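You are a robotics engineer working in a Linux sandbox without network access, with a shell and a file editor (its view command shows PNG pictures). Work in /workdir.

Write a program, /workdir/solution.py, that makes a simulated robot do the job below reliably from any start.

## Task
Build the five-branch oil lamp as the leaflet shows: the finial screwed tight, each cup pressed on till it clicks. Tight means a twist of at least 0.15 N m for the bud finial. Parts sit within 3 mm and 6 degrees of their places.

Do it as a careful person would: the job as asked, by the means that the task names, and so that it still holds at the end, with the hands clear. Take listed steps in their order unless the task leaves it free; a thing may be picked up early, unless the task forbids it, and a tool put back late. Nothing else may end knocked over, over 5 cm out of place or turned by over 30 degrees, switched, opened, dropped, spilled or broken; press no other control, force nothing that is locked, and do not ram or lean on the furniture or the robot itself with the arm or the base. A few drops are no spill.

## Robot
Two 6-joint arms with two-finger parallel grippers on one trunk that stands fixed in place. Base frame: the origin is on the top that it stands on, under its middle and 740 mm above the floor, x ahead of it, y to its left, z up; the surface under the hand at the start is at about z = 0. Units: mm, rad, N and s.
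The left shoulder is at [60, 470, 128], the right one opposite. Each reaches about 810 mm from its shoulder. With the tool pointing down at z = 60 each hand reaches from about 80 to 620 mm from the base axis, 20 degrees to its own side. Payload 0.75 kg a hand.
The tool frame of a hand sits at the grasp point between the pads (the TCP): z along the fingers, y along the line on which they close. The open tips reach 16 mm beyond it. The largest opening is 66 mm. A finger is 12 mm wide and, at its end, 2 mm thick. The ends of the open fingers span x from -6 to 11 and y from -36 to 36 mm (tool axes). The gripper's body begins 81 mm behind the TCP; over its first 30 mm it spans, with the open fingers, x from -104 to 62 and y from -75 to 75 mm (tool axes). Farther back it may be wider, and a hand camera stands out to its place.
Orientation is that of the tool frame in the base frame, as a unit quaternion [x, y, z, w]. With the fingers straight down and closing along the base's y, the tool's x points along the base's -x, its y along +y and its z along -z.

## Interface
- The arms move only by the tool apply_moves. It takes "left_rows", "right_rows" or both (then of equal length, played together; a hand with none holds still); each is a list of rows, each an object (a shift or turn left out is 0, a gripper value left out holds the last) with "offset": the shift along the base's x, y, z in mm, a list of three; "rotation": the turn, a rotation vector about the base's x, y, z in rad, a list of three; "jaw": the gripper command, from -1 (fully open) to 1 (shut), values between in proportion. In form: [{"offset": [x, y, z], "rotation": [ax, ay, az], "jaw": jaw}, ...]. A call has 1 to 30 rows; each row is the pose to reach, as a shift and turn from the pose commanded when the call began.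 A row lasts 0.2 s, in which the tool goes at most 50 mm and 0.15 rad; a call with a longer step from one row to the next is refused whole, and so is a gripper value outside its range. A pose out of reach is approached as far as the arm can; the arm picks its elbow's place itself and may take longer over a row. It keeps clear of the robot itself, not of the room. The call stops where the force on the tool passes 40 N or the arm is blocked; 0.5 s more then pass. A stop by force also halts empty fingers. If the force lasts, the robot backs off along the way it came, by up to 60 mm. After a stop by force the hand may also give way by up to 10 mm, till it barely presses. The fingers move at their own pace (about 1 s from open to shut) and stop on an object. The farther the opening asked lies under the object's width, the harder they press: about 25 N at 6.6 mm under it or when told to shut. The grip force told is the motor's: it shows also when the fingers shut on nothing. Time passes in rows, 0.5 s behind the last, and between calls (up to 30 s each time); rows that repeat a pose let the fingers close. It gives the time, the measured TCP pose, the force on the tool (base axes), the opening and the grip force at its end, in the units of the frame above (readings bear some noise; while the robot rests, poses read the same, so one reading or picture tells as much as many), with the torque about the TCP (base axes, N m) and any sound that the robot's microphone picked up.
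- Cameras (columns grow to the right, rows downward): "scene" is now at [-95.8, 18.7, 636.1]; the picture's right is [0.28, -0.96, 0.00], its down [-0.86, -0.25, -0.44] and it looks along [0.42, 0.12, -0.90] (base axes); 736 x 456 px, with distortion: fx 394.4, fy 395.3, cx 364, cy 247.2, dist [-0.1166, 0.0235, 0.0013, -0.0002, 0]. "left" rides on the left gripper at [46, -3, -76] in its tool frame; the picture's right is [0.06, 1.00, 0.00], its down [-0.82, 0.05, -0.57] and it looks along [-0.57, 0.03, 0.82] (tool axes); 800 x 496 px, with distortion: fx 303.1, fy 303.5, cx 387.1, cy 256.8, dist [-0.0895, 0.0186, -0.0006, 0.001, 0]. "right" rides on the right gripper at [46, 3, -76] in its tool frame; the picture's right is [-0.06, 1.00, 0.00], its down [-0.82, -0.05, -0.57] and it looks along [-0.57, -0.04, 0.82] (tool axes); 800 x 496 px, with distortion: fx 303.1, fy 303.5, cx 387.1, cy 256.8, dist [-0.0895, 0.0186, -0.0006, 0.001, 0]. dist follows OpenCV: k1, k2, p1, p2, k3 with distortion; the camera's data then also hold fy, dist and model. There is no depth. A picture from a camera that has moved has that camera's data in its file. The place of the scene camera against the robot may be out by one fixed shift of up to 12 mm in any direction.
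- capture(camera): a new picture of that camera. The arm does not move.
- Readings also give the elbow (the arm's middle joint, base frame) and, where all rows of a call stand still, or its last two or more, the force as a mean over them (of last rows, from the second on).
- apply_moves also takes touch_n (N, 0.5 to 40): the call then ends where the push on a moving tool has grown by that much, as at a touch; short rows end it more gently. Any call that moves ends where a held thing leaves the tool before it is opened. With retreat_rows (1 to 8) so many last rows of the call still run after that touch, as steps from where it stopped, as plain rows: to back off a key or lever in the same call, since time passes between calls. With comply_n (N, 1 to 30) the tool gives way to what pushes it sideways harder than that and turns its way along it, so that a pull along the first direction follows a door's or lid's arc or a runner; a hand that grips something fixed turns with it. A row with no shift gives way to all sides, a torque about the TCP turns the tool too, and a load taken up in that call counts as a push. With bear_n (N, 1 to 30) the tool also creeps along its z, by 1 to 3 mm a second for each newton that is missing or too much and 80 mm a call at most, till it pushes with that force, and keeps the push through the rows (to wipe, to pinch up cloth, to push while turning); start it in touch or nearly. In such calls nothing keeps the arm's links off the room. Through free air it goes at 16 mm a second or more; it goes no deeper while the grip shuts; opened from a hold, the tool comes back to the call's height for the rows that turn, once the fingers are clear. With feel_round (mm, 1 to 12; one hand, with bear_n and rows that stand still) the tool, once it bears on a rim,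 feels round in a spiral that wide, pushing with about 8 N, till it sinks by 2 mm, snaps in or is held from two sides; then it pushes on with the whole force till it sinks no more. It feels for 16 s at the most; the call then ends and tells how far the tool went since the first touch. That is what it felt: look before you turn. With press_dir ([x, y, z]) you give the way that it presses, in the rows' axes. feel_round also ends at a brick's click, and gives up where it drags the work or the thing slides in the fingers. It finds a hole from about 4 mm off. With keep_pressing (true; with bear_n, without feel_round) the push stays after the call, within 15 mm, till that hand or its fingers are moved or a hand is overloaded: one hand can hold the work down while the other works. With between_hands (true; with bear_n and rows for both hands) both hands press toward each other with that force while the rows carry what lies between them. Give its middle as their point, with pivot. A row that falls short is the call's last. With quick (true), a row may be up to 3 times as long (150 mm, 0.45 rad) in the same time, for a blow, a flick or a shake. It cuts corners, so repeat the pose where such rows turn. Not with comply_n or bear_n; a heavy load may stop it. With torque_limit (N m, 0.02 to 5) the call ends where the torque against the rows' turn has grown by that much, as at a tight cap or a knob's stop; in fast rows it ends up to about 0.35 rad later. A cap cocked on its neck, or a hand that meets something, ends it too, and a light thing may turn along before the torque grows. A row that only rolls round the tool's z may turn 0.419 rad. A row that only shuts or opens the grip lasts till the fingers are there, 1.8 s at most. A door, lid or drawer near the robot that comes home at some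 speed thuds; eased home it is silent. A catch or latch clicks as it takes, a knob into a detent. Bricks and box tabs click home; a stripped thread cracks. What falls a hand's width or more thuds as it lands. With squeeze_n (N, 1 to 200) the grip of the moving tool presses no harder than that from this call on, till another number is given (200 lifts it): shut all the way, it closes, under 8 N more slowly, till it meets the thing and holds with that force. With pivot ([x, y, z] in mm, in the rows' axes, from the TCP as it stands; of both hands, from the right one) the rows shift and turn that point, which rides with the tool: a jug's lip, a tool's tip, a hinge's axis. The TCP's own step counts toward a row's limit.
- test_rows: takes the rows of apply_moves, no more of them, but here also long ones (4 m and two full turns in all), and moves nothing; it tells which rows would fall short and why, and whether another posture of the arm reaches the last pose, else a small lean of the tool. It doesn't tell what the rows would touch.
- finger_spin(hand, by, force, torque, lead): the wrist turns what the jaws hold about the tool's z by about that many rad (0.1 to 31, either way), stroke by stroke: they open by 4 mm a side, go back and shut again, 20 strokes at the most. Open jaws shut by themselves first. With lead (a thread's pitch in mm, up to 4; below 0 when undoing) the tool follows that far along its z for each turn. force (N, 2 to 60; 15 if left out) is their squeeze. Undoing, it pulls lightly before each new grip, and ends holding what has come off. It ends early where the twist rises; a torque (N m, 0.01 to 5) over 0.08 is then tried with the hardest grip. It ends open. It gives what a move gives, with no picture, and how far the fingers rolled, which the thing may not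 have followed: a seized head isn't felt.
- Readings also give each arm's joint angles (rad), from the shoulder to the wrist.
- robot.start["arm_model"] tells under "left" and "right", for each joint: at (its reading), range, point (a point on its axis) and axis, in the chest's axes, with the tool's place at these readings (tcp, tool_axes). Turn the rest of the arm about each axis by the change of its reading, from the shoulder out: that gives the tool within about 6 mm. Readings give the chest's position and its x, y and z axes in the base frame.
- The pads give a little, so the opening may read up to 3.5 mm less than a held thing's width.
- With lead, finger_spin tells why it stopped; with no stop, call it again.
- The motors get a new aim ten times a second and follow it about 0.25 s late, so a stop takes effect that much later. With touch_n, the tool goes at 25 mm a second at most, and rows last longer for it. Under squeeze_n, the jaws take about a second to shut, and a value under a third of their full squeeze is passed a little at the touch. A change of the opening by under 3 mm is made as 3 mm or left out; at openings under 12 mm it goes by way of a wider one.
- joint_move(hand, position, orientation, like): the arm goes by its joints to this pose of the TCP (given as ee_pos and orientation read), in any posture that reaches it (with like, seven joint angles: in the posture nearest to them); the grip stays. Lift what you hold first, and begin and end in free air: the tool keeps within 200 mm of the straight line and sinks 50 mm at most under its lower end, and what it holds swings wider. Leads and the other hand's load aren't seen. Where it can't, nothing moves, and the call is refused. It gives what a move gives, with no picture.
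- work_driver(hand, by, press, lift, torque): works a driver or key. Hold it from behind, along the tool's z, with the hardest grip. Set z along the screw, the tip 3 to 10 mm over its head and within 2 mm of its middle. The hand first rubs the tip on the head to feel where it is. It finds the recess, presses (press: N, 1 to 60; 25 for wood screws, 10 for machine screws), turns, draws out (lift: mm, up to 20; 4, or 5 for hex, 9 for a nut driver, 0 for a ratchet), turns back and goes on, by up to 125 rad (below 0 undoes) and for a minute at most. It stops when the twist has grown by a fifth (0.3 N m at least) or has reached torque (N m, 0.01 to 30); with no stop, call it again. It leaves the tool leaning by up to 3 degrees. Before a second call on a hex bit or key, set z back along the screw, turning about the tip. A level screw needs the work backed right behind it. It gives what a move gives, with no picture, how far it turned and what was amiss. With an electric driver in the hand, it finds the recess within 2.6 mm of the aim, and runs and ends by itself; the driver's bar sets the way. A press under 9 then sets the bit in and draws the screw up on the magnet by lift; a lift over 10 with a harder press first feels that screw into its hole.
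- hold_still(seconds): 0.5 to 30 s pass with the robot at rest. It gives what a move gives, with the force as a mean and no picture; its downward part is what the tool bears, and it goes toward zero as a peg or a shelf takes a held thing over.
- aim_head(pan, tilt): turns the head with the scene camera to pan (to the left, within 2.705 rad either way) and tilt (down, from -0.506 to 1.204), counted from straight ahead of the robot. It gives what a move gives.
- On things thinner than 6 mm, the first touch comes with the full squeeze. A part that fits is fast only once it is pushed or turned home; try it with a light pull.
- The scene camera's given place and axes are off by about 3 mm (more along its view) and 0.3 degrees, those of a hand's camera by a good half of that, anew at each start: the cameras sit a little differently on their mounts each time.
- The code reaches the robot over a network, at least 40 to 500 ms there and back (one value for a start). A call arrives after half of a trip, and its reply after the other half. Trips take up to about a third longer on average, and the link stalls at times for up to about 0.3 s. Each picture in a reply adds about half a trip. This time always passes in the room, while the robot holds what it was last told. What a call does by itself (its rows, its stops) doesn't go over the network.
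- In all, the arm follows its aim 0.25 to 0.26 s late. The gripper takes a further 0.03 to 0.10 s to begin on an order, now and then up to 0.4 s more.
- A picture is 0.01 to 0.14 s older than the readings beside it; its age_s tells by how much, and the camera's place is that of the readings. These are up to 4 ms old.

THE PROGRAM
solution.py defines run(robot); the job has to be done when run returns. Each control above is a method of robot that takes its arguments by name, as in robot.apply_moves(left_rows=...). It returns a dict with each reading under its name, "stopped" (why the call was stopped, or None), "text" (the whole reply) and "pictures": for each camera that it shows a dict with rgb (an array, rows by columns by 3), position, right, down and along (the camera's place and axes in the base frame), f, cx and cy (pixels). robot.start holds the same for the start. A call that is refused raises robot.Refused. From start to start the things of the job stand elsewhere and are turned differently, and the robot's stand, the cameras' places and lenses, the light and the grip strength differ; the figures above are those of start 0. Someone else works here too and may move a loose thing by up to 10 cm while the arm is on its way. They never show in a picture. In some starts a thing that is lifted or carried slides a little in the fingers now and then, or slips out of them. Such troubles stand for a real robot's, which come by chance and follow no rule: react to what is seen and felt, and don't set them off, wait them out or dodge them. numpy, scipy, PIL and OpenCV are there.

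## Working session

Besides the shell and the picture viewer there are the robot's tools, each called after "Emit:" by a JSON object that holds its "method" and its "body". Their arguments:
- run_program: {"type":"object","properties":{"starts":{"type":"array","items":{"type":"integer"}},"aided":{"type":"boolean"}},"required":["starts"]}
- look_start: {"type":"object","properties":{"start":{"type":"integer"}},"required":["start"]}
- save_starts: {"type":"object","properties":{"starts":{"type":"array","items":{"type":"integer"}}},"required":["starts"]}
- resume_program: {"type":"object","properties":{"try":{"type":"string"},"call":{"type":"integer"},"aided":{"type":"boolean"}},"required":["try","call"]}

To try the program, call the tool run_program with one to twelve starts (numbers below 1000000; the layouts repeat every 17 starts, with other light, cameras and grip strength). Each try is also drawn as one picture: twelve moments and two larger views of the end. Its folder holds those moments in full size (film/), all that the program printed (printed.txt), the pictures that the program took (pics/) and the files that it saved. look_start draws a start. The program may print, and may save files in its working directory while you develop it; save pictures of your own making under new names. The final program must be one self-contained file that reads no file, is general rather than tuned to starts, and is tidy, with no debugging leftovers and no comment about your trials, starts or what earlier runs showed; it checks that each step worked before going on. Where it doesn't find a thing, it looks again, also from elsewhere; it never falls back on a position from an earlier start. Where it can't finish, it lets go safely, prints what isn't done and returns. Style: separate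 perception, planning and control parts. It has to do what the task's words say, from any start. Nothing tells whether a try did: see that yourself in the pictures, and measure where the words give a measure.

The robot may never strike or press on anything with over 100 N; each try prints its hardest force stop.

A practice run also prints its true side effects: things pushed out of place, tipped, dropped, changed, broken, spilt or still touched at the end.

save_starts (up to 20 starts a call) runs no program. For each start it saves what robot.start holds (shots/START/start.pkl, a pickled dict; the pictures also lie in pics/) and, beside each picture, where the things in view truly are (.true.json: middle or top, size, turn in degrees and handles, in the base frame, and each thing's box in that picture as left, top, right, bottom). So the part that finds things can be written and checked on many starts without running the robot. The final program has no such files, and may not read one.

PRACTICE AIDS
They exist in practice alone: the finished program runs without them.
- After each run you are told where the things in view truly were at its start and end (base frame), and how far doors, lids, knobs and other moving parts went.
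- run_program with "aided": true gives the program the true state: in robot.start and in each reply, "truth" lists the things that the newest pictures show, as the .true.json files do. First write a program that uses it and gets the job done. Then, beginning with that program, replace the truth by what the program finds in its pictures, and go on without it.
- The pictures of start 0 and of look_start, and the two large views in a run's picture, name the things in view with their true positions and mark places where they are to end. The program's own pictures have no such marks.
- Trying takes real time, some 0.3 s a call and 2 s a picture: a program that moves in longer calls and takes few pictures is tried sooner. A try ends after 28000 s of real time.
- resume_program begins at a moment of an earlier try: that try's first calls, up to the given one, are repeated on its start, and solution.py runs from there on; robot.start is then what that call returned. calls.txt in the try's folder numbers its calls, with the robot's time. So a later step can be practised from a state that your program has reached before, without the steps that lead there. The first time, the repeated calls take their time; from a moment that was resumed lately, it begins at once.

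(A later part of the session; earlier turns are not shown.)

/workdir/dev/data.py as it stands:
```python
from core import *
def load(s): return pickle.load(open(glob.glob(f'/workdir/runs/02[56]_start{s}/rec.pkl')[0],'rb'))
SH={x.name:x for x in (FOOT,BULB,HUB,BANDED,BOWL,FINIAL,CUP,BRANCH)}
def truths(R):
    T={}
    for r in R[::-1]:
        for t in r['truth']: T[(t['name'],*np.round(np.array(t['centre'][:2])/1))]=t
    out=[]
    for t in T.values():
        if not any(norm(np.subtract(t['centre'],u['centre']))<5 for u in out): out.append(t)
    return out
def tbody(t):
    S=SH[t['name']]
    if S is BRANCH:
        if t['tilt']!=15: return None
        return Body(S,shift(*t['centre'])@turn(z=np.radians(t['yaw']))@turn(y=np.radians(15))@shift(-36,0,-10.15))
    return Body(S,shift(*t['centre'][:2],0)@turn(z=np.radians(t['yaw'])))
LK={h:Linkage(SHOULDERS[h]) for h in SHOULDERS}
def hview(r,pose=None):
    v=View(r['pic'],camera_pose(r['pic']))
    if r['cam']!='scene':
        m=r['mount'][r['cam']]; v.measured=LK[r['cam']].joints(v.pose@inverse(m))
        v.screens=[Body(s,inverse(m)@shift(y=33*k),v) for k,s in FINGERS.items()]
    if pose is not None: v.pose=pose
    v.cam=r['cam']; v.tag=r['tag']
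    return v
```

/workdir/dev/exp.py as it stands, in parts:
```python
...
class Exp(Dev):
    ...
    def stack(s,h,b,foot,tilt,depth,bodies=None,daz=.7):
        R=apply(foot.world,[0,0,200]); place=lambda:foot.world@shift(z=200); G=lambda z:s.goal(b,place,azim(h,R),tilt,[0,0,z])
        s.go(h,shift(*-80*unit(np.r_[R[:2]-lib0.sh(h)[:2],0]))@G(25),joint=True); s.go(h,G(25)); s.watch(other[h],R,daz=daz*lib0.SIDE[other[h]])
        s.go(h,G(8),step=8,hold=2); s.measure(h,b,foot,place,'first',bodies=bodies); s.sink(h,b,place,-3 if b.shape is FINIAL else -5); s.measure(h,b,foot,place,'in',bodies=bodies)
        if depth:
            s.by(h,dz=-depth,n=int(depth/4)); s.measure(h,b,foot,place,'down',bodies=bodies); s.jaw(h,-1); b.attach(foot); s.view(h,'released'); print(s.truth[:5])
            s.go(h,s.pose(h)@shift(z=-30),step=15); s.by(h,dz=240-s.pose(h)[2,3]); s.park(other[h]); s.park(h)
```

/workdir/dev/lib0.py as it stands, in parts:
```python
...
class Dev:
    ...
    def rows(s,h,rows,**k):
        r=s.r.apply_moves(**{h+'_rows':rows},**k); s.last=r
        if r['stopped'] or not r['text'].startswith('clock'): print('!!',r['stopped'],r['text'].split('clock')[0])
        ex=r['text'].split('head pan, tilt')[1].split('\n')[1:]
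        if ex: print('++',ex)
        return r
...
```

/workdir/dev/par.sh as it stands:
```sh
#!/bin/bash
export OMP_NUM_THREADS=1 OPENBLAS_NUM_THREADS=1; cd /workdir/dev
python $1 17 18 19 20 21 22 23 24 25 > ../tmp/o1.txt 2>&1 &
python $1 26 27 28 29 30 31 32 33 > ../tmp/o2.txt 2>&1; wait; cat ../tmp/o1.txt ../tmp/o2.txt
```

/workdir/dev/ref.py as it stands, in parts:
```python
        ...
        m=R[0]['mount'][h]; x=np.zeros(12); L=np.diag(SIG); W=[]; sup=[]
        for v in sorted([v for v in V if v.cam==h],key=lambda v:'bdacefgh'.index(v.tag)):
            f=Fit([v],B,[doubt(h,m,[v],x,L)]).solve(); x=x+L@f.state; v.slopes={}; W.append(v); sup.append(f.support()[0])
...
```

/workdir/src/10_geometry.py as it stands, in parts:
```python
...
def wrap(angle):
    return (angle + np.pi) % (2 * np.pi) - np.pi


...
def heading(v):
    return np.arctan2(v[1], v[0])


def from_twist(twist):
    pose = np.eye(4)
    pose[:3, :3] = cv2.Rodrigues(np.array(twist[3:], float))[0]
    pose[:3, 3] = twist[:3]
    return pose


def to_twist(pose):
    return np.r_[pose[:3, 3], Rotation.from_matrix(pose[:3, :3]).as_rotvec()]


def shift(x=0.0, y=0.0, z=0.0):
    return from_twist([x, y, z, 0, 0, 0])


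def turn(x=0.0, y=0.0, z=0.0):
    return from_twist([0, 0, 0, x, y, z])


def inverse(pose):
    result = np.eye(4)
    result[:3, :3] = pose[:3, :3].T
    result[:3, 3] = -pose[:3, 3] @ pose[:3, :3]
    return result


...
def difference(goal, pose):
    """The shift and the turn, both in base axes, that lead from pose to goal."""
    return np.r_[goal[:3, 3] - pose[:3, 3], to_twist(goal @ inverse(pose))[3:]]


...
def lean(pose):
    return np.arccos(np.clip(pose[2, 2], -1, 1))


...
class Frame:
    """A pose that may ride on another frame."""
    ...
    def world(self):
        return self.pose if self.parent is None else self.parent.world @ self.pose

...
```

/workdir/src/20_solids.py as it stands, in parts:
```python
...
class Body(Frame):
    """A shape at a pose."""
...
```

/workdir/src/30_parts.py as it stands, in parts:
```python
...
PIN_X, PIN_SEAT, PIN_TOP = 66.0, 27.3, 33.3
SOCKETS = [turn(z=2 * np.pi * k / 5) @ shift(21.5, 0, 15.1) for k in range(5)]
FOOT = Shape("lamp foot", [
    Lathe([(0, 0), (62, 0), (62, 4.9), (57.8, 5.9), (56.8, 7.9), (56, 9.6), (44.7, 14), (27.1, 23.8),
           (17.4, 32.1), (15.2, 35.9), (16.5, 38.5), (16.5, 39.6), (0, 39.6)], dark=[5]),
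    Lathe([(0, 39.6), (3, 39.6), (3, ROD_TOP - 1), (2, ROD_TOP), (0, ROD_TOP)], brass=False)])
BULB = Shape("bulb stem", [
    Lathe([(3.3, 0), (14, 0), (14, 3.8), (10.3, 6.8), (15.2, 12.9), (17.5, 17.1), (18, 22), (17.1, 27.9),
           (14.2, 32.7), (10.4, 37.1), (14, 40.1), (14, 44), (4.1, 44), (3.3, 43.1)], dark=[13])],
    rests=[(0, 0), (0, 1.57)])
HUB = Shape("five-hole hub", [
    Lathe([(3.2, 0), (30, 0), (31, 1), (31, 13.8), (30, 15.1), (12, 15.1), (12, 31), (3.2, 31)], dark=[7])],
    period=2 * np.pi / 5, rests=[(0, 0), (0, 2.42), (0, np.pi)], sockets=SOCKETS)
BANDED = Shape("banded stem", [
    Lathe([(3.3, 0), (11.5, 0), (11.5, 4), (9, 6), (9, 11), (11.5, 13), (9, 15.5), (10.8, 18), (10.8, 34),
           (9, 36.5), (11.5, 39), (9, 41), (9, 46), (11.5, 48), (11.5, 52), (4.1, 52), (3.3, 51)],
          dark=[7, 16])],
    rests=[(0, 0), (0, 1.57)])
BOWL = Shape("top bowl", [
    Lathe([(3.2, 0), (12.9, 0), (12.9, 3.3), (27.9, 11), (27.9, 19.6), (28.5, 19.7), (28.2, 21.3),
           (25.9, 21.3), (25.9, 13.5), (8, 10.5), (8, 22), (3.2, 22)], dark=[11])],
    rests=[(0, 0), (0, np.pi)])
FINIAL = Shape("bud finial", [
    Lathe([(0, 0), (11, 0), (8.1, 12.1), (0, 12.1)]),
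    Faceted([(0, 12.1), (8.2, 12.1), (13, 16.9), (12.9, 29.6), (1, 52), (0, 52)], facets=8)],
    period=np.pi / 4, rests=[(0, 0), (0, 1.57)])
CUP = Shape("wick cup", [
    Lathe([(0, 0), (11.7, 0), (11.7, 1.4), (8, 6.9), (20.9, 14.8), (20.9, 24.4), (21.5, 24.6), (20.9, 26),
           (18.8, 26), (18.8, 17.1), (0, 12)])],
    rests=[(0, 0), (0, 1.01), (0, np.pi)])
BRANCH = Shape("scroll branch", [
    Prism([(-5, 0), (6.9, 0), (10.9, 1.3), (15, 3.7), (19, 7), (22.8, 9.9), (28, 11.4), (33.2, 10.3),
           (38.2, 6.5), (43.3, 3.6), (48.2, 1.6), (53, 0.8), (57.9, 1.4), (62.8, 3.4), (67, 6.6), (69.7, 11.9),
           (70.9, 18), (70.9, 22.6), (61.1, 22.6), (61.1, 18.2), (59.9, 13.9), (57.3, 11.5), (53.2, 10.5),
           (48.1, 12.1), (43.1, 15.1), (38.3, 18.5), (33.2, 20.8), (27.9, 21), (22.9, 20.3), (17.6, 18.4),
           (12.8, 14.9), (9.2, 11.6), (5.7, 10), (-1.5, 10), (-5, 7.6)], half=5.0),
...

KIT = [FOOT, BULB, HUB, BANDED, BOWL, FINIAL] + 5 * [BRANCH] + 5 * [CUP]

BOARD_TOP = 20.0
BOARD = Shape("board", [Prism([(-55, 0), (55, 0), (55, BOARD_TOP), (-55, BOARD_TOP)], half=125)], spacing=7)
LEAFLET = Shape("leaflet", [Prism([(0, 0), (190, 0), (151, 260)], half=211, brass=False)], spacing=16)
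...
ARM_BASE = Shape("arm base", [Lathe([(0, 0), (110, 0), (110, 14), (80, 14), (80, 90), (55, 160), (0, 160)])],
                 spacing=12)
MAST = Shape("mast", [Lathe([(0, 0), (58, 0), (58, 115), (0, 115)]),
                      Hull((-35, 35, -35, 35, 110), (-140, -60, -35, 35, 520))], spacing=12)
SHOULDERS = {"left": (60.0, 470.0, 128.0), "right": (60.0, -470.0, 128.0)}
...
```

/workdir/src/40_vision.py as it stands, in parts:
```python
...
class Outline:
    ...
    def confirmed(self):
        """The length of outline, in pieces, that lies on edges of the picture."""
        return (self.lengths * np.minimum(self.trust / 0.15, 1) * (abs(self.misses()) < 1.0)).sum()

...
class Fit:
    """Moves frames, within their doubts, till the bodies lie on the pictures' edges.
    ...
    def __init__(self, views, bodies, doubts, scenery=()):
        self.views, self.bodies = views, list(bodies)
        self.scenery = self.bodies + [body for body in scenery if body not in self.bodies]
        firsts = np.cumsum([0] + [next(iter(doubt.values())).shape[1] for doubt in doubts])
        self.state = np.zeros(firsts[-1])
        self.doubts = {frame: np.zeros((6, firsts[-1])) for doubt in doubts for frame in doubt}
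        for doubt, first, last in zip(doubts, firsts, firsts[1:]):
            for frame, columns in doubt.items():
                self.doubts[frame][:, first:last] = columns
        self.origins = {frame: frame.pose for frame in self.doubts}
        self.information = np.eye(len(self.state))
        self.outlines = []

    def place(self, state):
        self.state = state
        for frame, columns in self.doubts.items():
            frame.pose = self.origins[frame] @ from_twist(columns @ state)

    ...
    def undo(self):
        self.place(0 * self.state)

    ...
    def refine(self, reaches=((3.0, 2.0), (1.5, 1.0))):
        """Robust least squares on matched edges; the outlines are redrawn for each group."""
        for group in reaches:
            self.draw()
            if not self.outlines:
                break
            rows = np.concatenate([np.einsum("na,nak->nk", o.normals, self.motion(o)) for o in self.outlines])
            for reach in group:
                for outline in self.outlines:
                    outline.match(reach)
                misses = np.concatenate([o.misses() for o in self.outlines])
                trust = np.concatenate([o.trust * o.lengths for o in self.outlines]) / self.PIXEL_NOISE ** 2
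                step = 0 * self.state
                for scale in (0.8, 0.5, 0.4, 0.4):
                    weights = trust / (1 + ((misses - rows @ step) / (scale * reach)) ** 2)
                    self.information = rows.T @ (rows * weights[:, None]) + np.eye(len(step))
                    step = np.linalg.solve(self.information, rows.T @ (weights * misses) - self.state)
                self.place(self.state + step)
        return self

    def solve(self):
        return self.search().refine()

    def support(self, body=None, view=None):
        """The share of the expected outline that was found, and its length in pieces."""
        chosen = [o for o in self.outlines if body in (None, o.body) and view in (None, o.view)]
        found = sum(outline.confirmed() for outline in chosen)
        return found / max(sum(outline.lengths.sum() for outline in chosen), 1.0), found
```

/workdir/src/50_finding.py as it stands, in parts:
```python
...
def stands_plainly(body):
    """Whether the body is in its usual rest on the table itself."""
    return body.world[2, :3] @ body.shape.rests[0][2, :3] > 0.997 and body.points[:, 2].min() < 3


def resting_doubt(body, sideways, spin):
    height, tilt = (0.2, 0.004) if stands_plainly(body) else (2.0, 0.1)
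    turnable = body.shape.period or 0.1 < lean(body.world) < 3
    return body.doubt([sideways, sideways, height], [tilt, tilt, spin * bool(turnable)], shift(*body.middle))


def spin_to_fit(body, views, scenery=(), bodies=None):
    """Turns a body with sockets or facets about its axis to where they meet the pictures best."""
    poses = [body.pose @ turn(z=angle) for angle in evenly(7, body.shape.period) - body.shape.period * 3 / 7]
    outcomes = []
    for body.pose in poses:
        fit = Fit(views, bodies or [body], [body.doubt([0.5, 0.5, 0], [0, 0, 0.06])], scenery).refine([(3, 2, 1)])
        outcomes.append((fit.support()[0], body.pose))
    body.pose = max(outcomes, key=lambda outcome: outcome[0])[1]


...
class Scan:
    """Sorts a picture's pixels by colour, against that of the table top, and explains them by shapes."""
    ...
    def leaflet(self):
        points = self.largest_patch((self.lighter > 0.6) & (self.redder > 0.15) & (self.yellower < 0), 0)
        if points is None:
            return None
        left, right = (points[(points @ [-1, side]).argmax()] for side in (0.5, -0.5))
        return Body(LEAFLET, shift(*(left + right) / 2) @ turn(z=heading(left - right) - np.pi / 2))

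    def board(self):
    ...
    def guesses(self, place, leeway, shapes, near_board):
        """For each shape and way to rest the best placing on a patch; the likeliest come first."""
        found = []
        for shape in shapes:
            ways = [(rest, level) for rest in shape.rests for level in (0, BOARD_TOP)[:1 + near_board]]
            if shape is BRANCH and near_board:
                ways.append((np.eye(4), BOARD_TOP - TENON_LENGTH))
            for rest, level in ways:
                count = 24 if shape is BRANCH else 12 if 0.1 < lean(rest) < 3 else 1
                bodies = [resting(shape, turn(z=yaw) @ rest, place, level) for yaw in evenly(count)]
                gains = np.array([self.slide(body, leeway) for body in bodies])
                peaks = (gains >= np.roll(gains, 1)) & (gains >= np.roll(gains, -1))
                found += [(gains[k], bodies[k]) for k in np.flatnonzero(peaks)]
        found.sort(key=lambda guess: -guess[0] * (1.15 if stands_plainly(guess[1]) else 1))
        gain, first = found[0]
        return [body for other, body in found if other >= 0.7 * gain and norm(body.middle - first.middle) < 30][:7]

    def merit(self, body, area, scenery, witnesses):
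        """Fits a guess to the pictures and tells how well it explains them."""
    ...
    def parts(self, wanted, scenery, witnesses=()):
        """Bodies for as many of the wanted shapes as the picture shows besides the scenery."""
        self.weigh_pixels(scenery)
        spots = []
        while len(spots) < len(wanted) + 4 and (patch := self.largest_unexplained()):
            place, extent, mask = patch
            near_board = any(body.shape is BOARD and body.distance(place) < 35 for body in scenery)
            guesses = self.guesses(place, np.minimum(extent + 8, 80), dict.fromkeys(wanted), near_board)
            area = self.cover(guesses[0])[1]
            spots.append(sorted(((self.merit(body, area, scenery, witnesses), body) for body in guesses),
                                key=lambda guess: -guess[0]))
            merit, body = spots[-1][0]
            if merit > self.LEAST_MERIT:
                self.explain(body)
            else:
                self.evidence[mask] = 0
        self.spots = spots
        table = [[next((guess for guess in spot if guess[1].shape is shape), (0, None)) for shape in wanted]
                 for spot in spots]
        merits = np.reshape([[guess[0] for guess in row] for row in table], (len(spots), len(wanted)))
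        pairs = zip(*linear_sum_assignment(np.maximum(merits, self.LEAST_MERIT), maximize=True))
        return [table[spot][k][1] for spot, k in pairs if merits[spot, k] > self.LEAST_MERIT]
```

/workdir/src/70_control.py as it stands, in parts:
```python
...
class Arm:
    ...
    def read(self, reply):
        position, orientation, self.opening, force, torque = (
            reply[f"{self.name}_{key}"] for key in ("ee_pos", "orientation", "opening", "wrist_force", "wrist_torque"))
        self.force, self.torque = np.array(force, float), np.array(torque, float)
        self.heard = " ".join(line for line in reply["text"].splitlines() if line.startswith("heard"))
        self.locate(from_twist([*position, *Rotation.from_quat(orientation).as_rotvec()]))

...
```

View /workdir/tmp/lay.png

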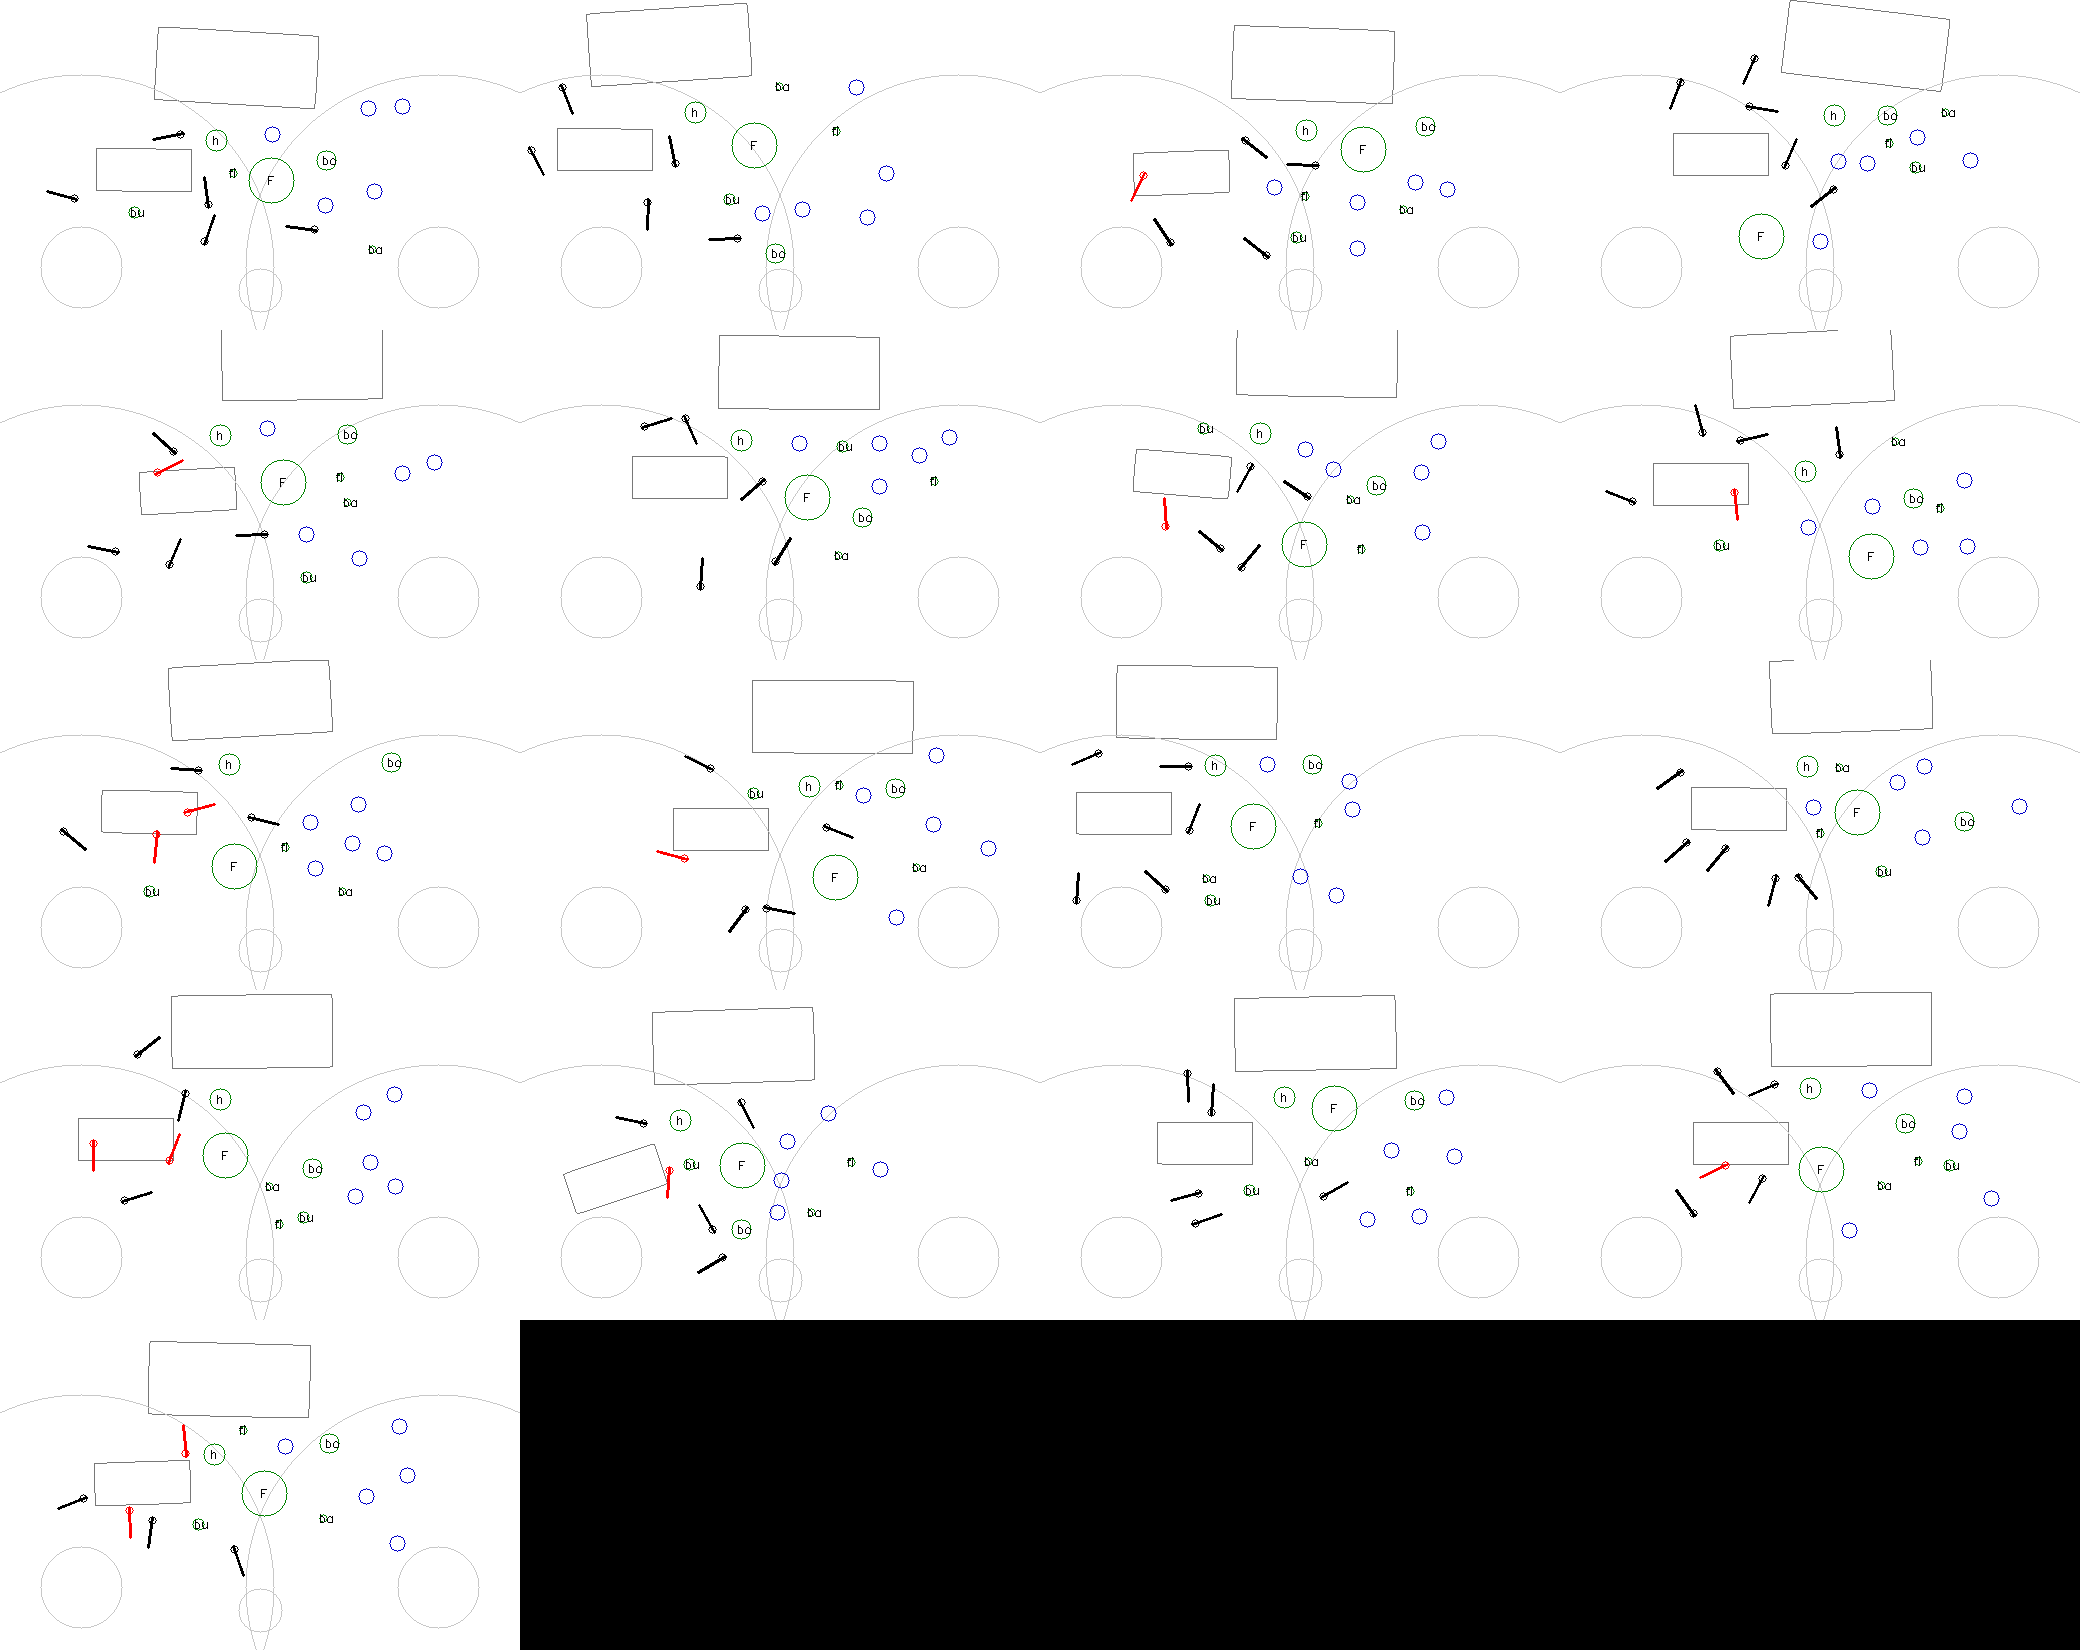

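```bash
cd /workdir; mkdir -p old; cp -r src old/src_0; cat > src/15_kinematics.py <<'E'
class Linkage:
    """One arm. Its joints: waist, shoulder, elbow, forearm roll, wrist pitch, wrist roll.

    The errors are those of the six joint readings, of the arm's stand and of its camera's mount.
    """

    UPPER_ARM, CROOK = np.hypot(300.0, 59.55), np.arctan2(59.55, 300.0)
    FOREARM, HAND = 300.0, 199.7
    LOWEST = np.array([-2.3, -1.3, 0.56, -2.4, 0.25, -2.92])
    HIGHEST = np.array([2.3, 1.15, 2.75, 2.4, 2.1, 2.92])
    USUAL_ERRORS = np.r_[0.03, 0.015, 0.015, 0.07, 0.02, 0.035,
                         4, 4, 4, 0.006, 0.006, 0.001,
                         1.6, 1.6, 1.6, 0.003, 0.003, 0.003]

    def __init__(self, shoulder, mount=np.eye(4), errors=0 * USUAL_ERRORS):
        self.shoulder, self.mount, self.errors = np.array(shoulder, float), mount, errors
        self.stand = shift(*shoulder) @ from_twist(errors[6:12])

    def corrected(self, change):
        return Linkage(self.shoulder, self.mount, self.errors + change)

    def frames(self, joints):
        """The poses of upper arm, forearm and tool; each has its z along the link."""
        waist, shoulder, elbow, twist, pitch, roll = joints + self.errors[:6]
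        upper = self.stand @ turn(z=waist) @ turn(y=shoulder + self.CROOK)
        fore = upper @ from_twist([0, 0, self.UPPER_ARM, 0, elbow - self.CROOK, 0])
        wrist = fore @ from_twist([0, 0, self.FOREARM, 0, 0, twist]) @ turn(y=pitch)
        return upper, fore, wrist @ from_twist([0, 0, self.HAND, 0, 0, roll])

    def pose(self, joints):
        return self.frames(joints)[2]

    def camera(self, joints):
        return self.pose(joints) @ self.mount @ from_twist(self.errors[12:])

    def joints(self, poses):
        """Joint angles for one tool pose or a stack of them; out of reach the arm is straight."""
        poses = inverse(self.stand) @ poses
        x, y, z = np.moveaxis(poses[..., :3, 3] - self.HAND * poses[..., :3, 2], -1, 0)
        a, b = self.UPPER_ARM, self.FOREARM
        bend = np.arccos(np.clip((x * x + y * y + z * z - a * a - b * b) / (2 * a * b), -1, 1))
        upper = np.arctan2(np.hypot(x, y), z) - np.arctan2(b * np.sin(bend), a + b * np.cos(bend))
        waist, fore = np.arctan2(y, x), upper + bend
        along = np.stack([np.sin(fore) * np.cos(waist), np.sin(fore) * np.sin(waist), np.cos(fore)], -1)
        across = np.stack([-np.sin(waist), np.cos(waist), 0 * waist], -1)
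        wrist = np.stack([np.cross(across, along), across, along], -2) @ poses[..., :3, :3]
        return np.stack([waist, upper - self.CROOK, bend + self.CROOK,
                         np.arctan2(wrist[..., 1, 2], wrist[..., 0, 2]), np.arccos(np.clip(wrist[..., 2, 2], -1, 1)),
                         np.arctan2(wrist[..., 2, 1], -wrist[..., 2, 0])], -1) - self.errors[:6]

    def levers(self, joints):
        """How far the wrist lies out from the shoulder and from the elbow."""
        fore = self.FOREARM * np.sin(joints[..., 1] + joints[..., 2])
        return self.UPPER_ARM * np.sin(joints[..., 1] + self.CROOK) + fore, fore

    def leeway(self, joints):
        """How far the nearest joint is from its limit; the hand must pass forearm and shoulder."""
        forearm = np.maximum(2.5 - abs(joints[..., 5]), 1.75 - joints[..., 4])
        shoulder = (self.levers(joints)[0] - 170) / self.FOREARM
        return np.min([(joints - self.LOWEST).min(-1), (self.HIGHEST - joints).min(-1), forearm, shoulder], axis=0)

    def bearing(self, point):
        return heading(point - self.shoulder)

    def posture(self, bearing, distance, height, pitch=0.0, sway=0.0, roll=0.0):
        """Joint angles that put the tool, pointing about downward, so far from the shoulder."""
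        return self.joints(from_twist([*self.shoulder[:2], height, 0, 0, bearing]) @ shift(x=distance)
                           @ turn(y=np.pi - pitch) @ turn(x=sway) @ turn(z=roll))
E
python - <<'E'
import re
p='/workdir/src/40_vision.py'; s=open(p).read()
s=s.replace('''        self.information = np.eye(len(self.state))
        self.outlines = []''','''        self.information = np.eye(len(self.state))
        self.expected = 0 * self.state
        self.outlines = []''')
s=s.replace('''                    step = np.linalg.solve(self.information, rows.T @ (weights * misses) - self.state)''','''                    step = np.linalg.solve(self.information, rows.T @ (weights * misses) + self.expected - self.state)''')
open(p,'w').write(s)
p='/workdir/src/30_parts.py'; s=open(p).read()
s=s.replace('''KIT = [FOOT, BULB, HUB, BANDED, BOWL, FINIAL] + 5 * [BRANCH] + 5 * [CUP]
''','''KIT = [FOOT, BULB, HUB, BANDED, BOWL, FINIAL] + 5 * [BRANCH] + 5 * [CUP]  # in the leaflet's order
SEATS = {BULB: (FOOT, [shift(z=39.8)]), HUB: (FOOT, [shift(z=83.8)]), BANDED: (FOOT, [shift(z=114.8)]),
         BOWL: (FOOT, [shift(z=166.8)]), FINIAL: (FOOT, [shift(z=188.8)]),
         BRANCH: (HUB, SOCKETS), CUP: (BRANCH, [shift(PIN_X, 0, PIN_SEAT)])}
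''')
open(p,'w').write(s)
p='/workdir/src/50_finding.py'; s=open(p).read()
s=s.replace('''        self.spots = spots
''','')
s=s.replace('''        found.sort(key=lambda guess: -guess[0] * (1.15 if stands_plainly(guess[1]) else 1))
        gain, first = found[0]
        return [body for other, body in found if other >= 0.7 * gain and norm(body.middle - first.middle) < 30][:7]
''','''        found.sort(key=lambda guess: -guess[0] * (1.15 if stands_plainly(guess[1]) else 1))
        gain, first = found[0]
        bodies = [body for other, body in found if other >= 0.6 * gain and norm(body.middle - first.middle) < 30]
        return [body for rank, body in enumerate(bodies) if rank < 7 or stands_plainly(body)] or [first]
''')
open(p,'w').write(s)
E
cat > src/55_bench.py <<'E'
# ======================================================================================
# Perception, part 3: keeping track of the things on the table, and of the arms' errors
# ======================================================================================


class Bench:
    """What is known of the table: leaflet and board, the loose parts, and the lamp as far as it is built."""

    LEAST_SUPPORT = 0.42
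    LEAST_OUTLINE = 22  # pieces that must be in sight before a picture can tell that a thing is gone

    def __init__(self):
        self.fixtures = [Body(MAST, np.eye(4))] + [Body(ARM_BASE, shift(x, y)) for x, y, _ in SHOULDERS.values()]
        self.leaflet = self.board = None
        self.loose, self.lamp = [], []
        self.lamp_lost = False

    @property
    def foot(self):
        return self.lamp[0]

    def bodies(self):
        return self.fixtures + [body for body in (self.leaflet, self.board) if body] + self.loose + self.lamp

    def mounted(self, shape):
        return [body for body in self.lamp if body.shape is shape]

    @staticmethod
    def kit_without(bodies):
        shapes = list(KIT)
        for body in bodies:
            shapes.remove(body.shape)
        return shapes

    def missing(self):
        return self.kit_without(self.loose + self.lamp[self.lamp_lost:])

    def free_seats(self, shape):
        bearer, poses = SEATS[shape]
        seats = [Frame(pose, body) for body in self.mounted(bearer) for pose in poses]
        return [seat for seat in seats
                if all(norm(seat.world[:3, 3] - body.world[:3, 3]) > 12 for body in self.mounted(shape))]

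    def gone(self, view, bodies):
        """Whether the picture shows that the bodies, which move with the first one, are not in their place."""
        fit = Fit([view], bodies, [resting_doubt(bodies[0], 1.5, 0.02)], self.bodies()).refine()
        support = fit.support()
        fit.undo()
        return fit.length() > self.LEAST_OUTLINE and support < self.LEAST_SUPPORT

    def review(self, view, witnesses=()):
        """Forgets what the picture shows to be gone, and looks in it for what is missing."""
        self.loose = [body for body in self.loose if not self.gone(view, [body])]
        self.lamp_lost = bool(self.lamp) and (self.lamp_lost or self.gone(view, self.lamp))
        if self.missing():
            known = [body for body in self.bodies() if not (self.lamp_lost and body in self.lamp)]
            for body in Scan(view).parts(self.missing(), known, witnesses):
                self.add(body)

    def add(self, body):
        if body.shape is not FOOT:
            self.loose.append(body)
        elif self.lamp:
            self.foot.pose = shift(*body.pose[:3, 3] - self.foot.pose[:3, 3]) @ self.foot.pose
            self.lamp_lost = False
        else:
            self.lamp.append(body)

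    def review_furniture(self, view):
        if not self.leaflet:
            self.leaflet = Scan(view).leaflet()
        if not self.board or self.gone(view, [self.board]):
            self.board = Scan(view).board()


class Survey:
    """Finds the arms' errors and the scene camera's place from pictures that show the same things."""

    CAUTION = 50  # how much less than its information a picture is trusted when the next one is searched

    def __init__(self, bench, overview):
        self.bench, self.overview = bench, overview
        self.shots, self.spreads = {}, {}

    @property
    def views(self):
        return [view for shots in self.shots.values() for view, _ in shots]

    def landmarks(self):
        return self.bench.loose + self.bench.lamp + [self.bench.board] * bool(self.bench.board)

    @staticmethod
    def doubt(linkage, shots, spread):
        """How the views move with the arm's errors; each column of the spread is one way to be off."""
        return {view: np.transpose([to_twist(inverse(view.pose) @ linkage.corrected(0.01 * way).camera(joints)) / 0.01
                                    for way in spread.T]) for view, joints in shots}

    def correct(self, arm, change):
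        arm.linkage = arm.linkage.corrected(change)
        for view, joints in self.shots[arm]:
            view.pose = arm.linkage.camera(joints)

    def add(self, arm, view):
        self.shots.setdefault(arm, []).append((view, arm.joints))
        spread = self.spreads.get(arm, np.diag(Linkage.USUAL_ERRORS))
        doubts = [self.doubt(arm.linkage, self.shots[arm][-1:], spread)]
        self.correct(arm, spread @ Fit([view], self.landmarks(), doubts, self.bench.bodies()).solve().state)
        view.slopes.clear()
        self.adjust()

    def adjust(self):
        """Fits all pictures, things and errors at once."""
        usual, landmarks = Linkage.USUAL_ERRORS, self.landmarks()
        doubts = [self.doubt(arm.linkage, shots, np.diag(usual)) for arm, shots in self.shots.items()]
        doubts += [self.overview.doubt(8, 0.006)] + [resting_doubt(body, 15, 0.1) for body in landmarks]
        fit = Fit([self.overview] + self.views, landmarks, doubts, self.bench.bodies())
        blocks = {arm: slice(k * len(usual), (k + 1) * len(usual)) for k, arm in enumerate(self.shots)}
        for arm, block in blocks.items():
            fit.expected[block] = -arm.linkage.errors / usual
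        fit.refine([(3, 2, 1.2)])
        covariance = np.linalg.inv(fit.information / self.CAUTION + np.eye(len(fit.state)))
        for arm, block in blocks.items():
            self.correct(arm, usual * fit.state[block])
            self.spreads[arm] = usual[:, None] * np.linalg.cholesky(covariance[block, block])
        return fit

    def finish(self):
        """Tells the parts and their poses apart anew, now with the closer pictures as witnesses."""
        self.bench.loose = []
        self.bench.review(self.overview, self.views)
        return self.adjust()
E
python - <<'E'
p='/workdir/src/40_vision.py'; s=open(p).read()
i=s.index('    def support(self, body=None')
s=s[:i]+'''    def chosen(self, body, view):
        return [outline for outline in self.outlines if body in (None, outline.body) and view in (None, outline.view)]

    def length(self, body=None, view=None):
        """How many pieces of outline are in sight."""
        return sum(outline.lengths.sum() for outline in self.chosen(body, view))

    def support(self, body=None, view=None):
        """The share of the expected outline that was found."""
        return sum(outline.confirmed() for outline in self.chosen(body, view)) / max(self.length(body, view), 1.0)
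'''
open(p,'w').write(s)
p='/workdir/src/50_finding.py'; s=open(p).read()
s=s.replace('support()[0]','support()'); open(p,'w').write(s)
E
cat > dev/t_survey.py <<'E'
from data import *
cv2.setNumThreads(1)
class A: pass
ORDER=os.environ.get('ORDER','bdacefgh')
def dump(o,path):
    class P(pickle.Pickler):
        def persistent_id(s,x): return SHAPES.index(x) if isinstance(x,Shape) else None
    with open(path,'wb') as f: P(f).dump(o)
SHAPES=[FOOT,BULB,HUB,BANDED,BOWL,FINIAL,CUP,BRANCH,BOARD,LEAFLET,MAST,ARM_BASE]
for s in map(int,sys.argv[1:]):
    t0=time.process_time(); R=load(s); T=truths(R); v=hview(R[0]); B=Bench(); B.review_furniture(v); B.review(v); S=Survey(B,v); arms={}
    for h in LK:
        a=arms[h]=A(); a.linkage=Linkage(SHOULDERS[h],R[0]['mount'][h])
        for tag in ORDER:
            w=hview(next(r for r in R if r['cam']==h and r['tag']==tag)); a.joints=w.measured; w.pose=a.linkage.camera(a.joints); S.add(a,w)
    t1=time.process_time(); f=S.finish(); P=B.loose+B.lamp; bad=[]; X=[];Y=[]
    for t in T:
        b=min(P,key=lambda b:norm(b.middle-t['centre'])); e=norm(b.middle-t['centre'])
        yaw=np.degrees(wrap((heading(b.world[:3,0])-np.radians(t['yaw']))*(5 if b.shape is HUB else 1)))/(5 if b.shape is HUB else 1) if b.shape in(HUB,BRANCH) else 0
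        if b.shape.name!=t['name'] or e>12 or abs(yaw)>5 or abs(np.degrees(lean(b.world))-t['tilt'])>4 or f.support(b)<.6 or t['tilt'] not in (0,15): bad.append((t['name'],t['centre'][2],t['tilt'],b.shape.name,round(e),round(yaw),round(np.degrees(lean(b.world))),round(float(f.support(b)),2)))
        if b.shape is not BRANCH: X.append(complex(*b.world[:2,3])); Y.append(complex(*t['centre'][:2]))
    k=np.polyfit(Y,X,1)
    print(s,len(P),'t %.0f+%.0f'%(t1-t0,time.process_time()-t1),'minview %.2f'%min(f.support(view=w) for w in f.views),'scale %.4f rot %.2f'%(abs(k[0]),np.degrees(np.angle(k[0]))),np.round(k[1],1),'rms %.2f'%np.std(np.polyval(k,Y)-X),bad)
    pickle.dump(dict(bodies=[(SHAPES.index(b.shape),b.world) for b in B.bodies()[3:]],errors={h:a.linkage.errors for h,a in arms.items()},scene=v.pose),open(f'/workdir/tmp/sv{ORDER}{s}.pkl','wb'))
E
dev/par.sh t_survey.py
```

```text
Traceback (most recent call last):
  File "/workdir/dev/t_survey.py", line 16, in <module>
    t1=time.process_time(); f=S.finish(); P=B.loose+B.lamp; bad=[]; X=[];Y=[]
                              ~~~~~~~~^^
  File "/workdir/src/55_bench.py", line 130, in finish
    self.bench.review(self.overview, self.views)
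    ~~~~~~~~~~~~~~~~~^^^^^^^^^^^^^^^^^^^^^^^^^^^
  File "/workdir/src/55_bench.py", line 55, in review
    if self.missing():
       ~~~~~~~~~~~~^^
  File "/workdir/src/55_bench.py", line 36, in missing
    return self.kit_without(self.loose + self.lamp[self.lamp_lost:])
                                         ~~~~~~~~~^^^^^^^^^^^^^^^^^
TypeError: slice indices must be integers or None or have an __index__ method
Traceback (most recent call last):
  File "/workdir/dev/t_survey.py", line 16, in <module>
    t1=time.process_time(); f=S.finish(); P=B.loose+B.lamp; bad=[]; X=[];Y=[]
                              ~~~~~~~~^^
  File "/workdir/src/55_bench.py", line 130, in finish
    self.bench.review(self.overview, self.views)
    ~~~~~~~~~~~~~~~~~^^^^^^^^^^^^^^^^^^^^^^^^^^^
  File "/workdir/src/55_bench.py", line 55, in review
    if self.missing():
       ~~~~~~~~~~~~^^
  File "/workdir/src/55_bench.py", line 36, in missing
    return self.kit_without(self.loose + self.lamp[self.lamp_lost:])
                                         ~~~~~~~~~^^^^^^^^^^^^^^^^^
TypeError: slice indices must be integers or None or have an __index__ method
```

```bash
cd /workdir; sed -i 's/self.kit_without(self.loose + self.lamp\[self.lamp_lost:\])/self.kit_without(self.loose + (self.lamp[1:] if self.lamp_lost else self.lamp))/' src/55_bench.py; dev/par.sh t_survey.py
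```

```text
Still running in the background as job /tmp/bash_jobs.1000/015731504cf3 (pid 4320).
```

```bash
cd /workdir; cat tmp/o1.txt tmp/o2.txt; ls -la tmp/sv*; top -bn1 | head -12
```

```text
-rw-r--r-- 1 agent agent 3139 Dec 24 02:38 tmp/svbdacefgh17.pkl
-rw-r--r-- 1 agent agent 3631 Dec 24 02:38 tmp/svbdacefgh18.pkl
-rw-r--r-- 1 agent agent 3467 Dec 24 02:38 tmp/svbdacefgh19.pkl
-rw-r--r-- 1 agent agent 3139 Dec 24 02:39 tmp/svbdacefgh20.pkl
-rw-r--r-- 1 agent agent 3631 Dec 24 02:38 tmp/svbdacefgh26.pkl
-rw-r--r-- 1 agent agent 3631 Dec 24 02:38 tmp/svbdacefgh27.pkl
-rw-r--r-- 1 agent agent 3631 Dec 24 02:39 tmp/svbdacefgh28.pkl
-rw-r--r-- 1 agent agent 3631 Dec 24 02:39 tmp/svbdacefgh29.pkl
top - 02:47:56 up  3:04,  0 users,  load average: 4.29, 3.40, 1.92
Tasks: 83 total, 2 running, 81 sleep, 0 d-sleep, 0 stopped, 0 zombie
%Cpu(s): 50.0 us,  0.0 sy,  0.0 ni, 50.0 id,  0.0 wa,  0.0 hi,  0.0 si,  0.0 st 
MiB Mem :   3984.7 total,   1779.0 free,   2262.3 used,    134.9 buff/cache     
MiB Swap:      0.0 total,      0.0 free,      0.0 used.   1722.5 avail Mem 

  PID USER      PR  NI    VIRT    RES    SHR S  %CPU  %MEM     TIME+ COMMAND
 4325 agent     20   0 2408124   2.0g  21148 R  99.2  50.5   4:33.22 python3.13
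    1 root      10 -10   66004  13584   9928 S   5.0   0.3   0:31.73 process_a+
    2 root      20   0       0      0      0 S   0.0   0.0   0:00.00 kthreadd
    3 root      20   0       0      0      0 S   0.0   0.0   0:00.00 pool_work+
    4 root       0 -20       0      0      0 I   0.0   0.0   0:00.00 kworker/R+
```

```bash
cd /workdir; kill -- -$(cat /tmp/bash_jobs.1000/015731504cf3/pid); sed -i 's/^python \$1/timeout 280 python -u $1/' dev/par.sh; cd dev; cat > t1.py <<'E'
from data import *
class A: pass
s=int(sys.argv[1]); R=load(s); T=truths(R); v=hview(R[0]); B=Bench(); B.review_furniture(v); B.review(v); S=Survey(B,v); arms={}
ref=pickle.load(open(f'/workdir/tmp/ref{s}.pkl','rb')); print(len(B.loose),len(B.lamp))
for h in LK:
    a=arms[h]=A(); a.linkage=Linkage(SHOULDERS[h],R[0]['mount'][h])
    for tag in 'bdacefgh':
        i=next(i for i,r in enumerate(R) if r['cam']==h and r['tag']==tag)
        w=hview(R[i]); a.joints=w.measured; w.pose=a.linkage.camera(a.joints); S.add(a,w); print(h,tag,difference(w.pose,ref['poses'][i])*[1,1,1,57,57,57],difference(v.pose,ref['poses'][0])*[1,1,1,57,57,57],a.linkage.errors[6:9],a.linkage.errors[12:15])
f=S.adjust(); print([(b.shape.name[:6],round(float(f.support(b)),2),round(float(np.degrees(lean(b.world))))) for b in f.bodies])
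print(B.gone(v,B.lamp)); S.finish(); print(len(B.loose),len(B.lamp))
E
ulimit -v 2000000; OMP_NUM_THREADS=1 timeout 100 python t1.py 17
```

```text
15 1
left b [ 4.69 -2.9   0.2  -0.13  0.17 -0.43] [ 2.23 -0.44  2.21 -0.15  0.1  -0.47] [ 2.41 -0.05 -1.21] [0.31 0.14 0.26]
left d [ 2.24 -4.9  -0.32 -0.08 -0.13 -0.44] [ 1.12  0.08  0.8  -0.11  0.04 -0.54] [ 1.44 -0.77 -2.01] [-0.91  1.42  0.87]
left a [ 4.53 -2.29 -1.05 -0.21  0.17 -0.47] [-0.53 -0.16  0.2  -0.06  0.02 -0.52] [ 2.52 -0.53 -2.92] [-1.9   0.89  0.78]
left c [-0.66 -2.25 -0.27 -0.21  0.04 -0.47] [-1.5   0.04 -0.26 -0.05  0.01 -0.5 ] [ 1.54 -0.56 -1.97] [-2.02 -0.3   3.14]
left e [-1.51 -4.34 -0.45 -0.13 -0.2  -0.45] [-2.38  0.31 -0.67 -0.04 -0.03 -0.52] [ 0.97 -0.34 -2.26] [-1.9  -0.25  3.18]
left f [ 0.08 -2.85  0.1  -0.05 -0.03 -0.47] [-2.48  0.02 -0.64 -0.02 -0.02 -0.5 ] [ 0.29 -0.02 -0.57] [-1.89 -0.36  3.45]
left g [ 0.82 -2.32  0.09 -0.1   0.1  -0.49] [-2.61 -0.17 -0.61 -0.01 -0.02 -0.49] [ 0.17  0.01 -0.02] [-1.88 -0.6   3.59]
left h [ 0.93 -4.36 -0.66 -0.08 -0.01 -0.46] [-2.65 -0.02 -0.51 -0.02 -0.01 -0.49] [ 0.05 -0.07  0.11] [-1.89 -0.74  3.55]
right b [-5.48 -0.13 -0.28 -0.14 -0.23 -0.64] [-1.41 -0.74 -1.14  0.01 -0.04 -0.47] [-2.99  0.87 -2.64] [ 0.48 -0.34  0.28]
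right d [-3.73 -3.02  0.35 -0.3  -0.28 -0.57] [ 0.96 -1.56 -1.1   0.03 -0.01 -0.45] [-5.88  1.73 -3.01] [ 1.5  -0.49  0.12]
right a [-5.65 -3.84 -0.62  0.08 -0.25 -0.62] [ 2.41 -1.88 -1.05  0.04  0.02 -0.44] [-5.64  1.23 -3.39] [ 0.89 -0.25  0.6 ]
right c [-2.1  -3.14 -1.52 -0.13 -0.57 -0.57] [ 3.18 -1.75 -0.7   0.03  0.05 -0.44] [-5.56  1.12 -5.89] [ 0.64  0.37 -0.99]
right e [-2.63 -2.97  1.06 -0.47 -0.28 -0.62] [ 3.39 -0.9  -0.06 -0.02  0.07 -0.47] [-5.28  0.46 -4.01] [ 0.74 -0.81  0.72]
right f [-1.78 -1.66  0.46 -0.23 -0.37 -0.56] [ 3.47 -0.78 -0.19 -0.02  0.07 -0.47] [-5.21  0.61 -1.48] [ 0.41 -1.49  1.53]
right g [-1.85 -2.84 -0.58  0.   -0.38 -0.51] [ 3.65 -0.43  0.08 -0.04  0.08 -0.48] [-5.36  0.41 -0.48] [ 0.43 -1.6   1.77]
right h [-2.31 -5.04  1.61 -0.19 -0.12 -0.54] [ 3.69 -0.15  0.32 -0.05  0.09 -0.49] [-5.39  0.35  0.04] [ 0.48 -1.56  1.78]
[('five-h', 0.82, 0), ('top bo', 0.77, 1), ('wick c', 0.73, 0), ('wick c', 0.71, 1), ('scroll', 0.79, 16), ('wick c', 0.76, 1), ('wick c', 0.75, 1), ('bulb s', 0.81, 1), ('scroll', 0.83, 15), ('scroll', 0.87, 15), ('banded', 0.75, 0), ('scroll', 0.87, 15), ('scroll', 0.86, 15), ('wick c', 0.71, 2), ('bud fi', 0.83, 1), ('lamp f', 0.84, 0), ('board', 0.97, 0)]
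False
12 1
```

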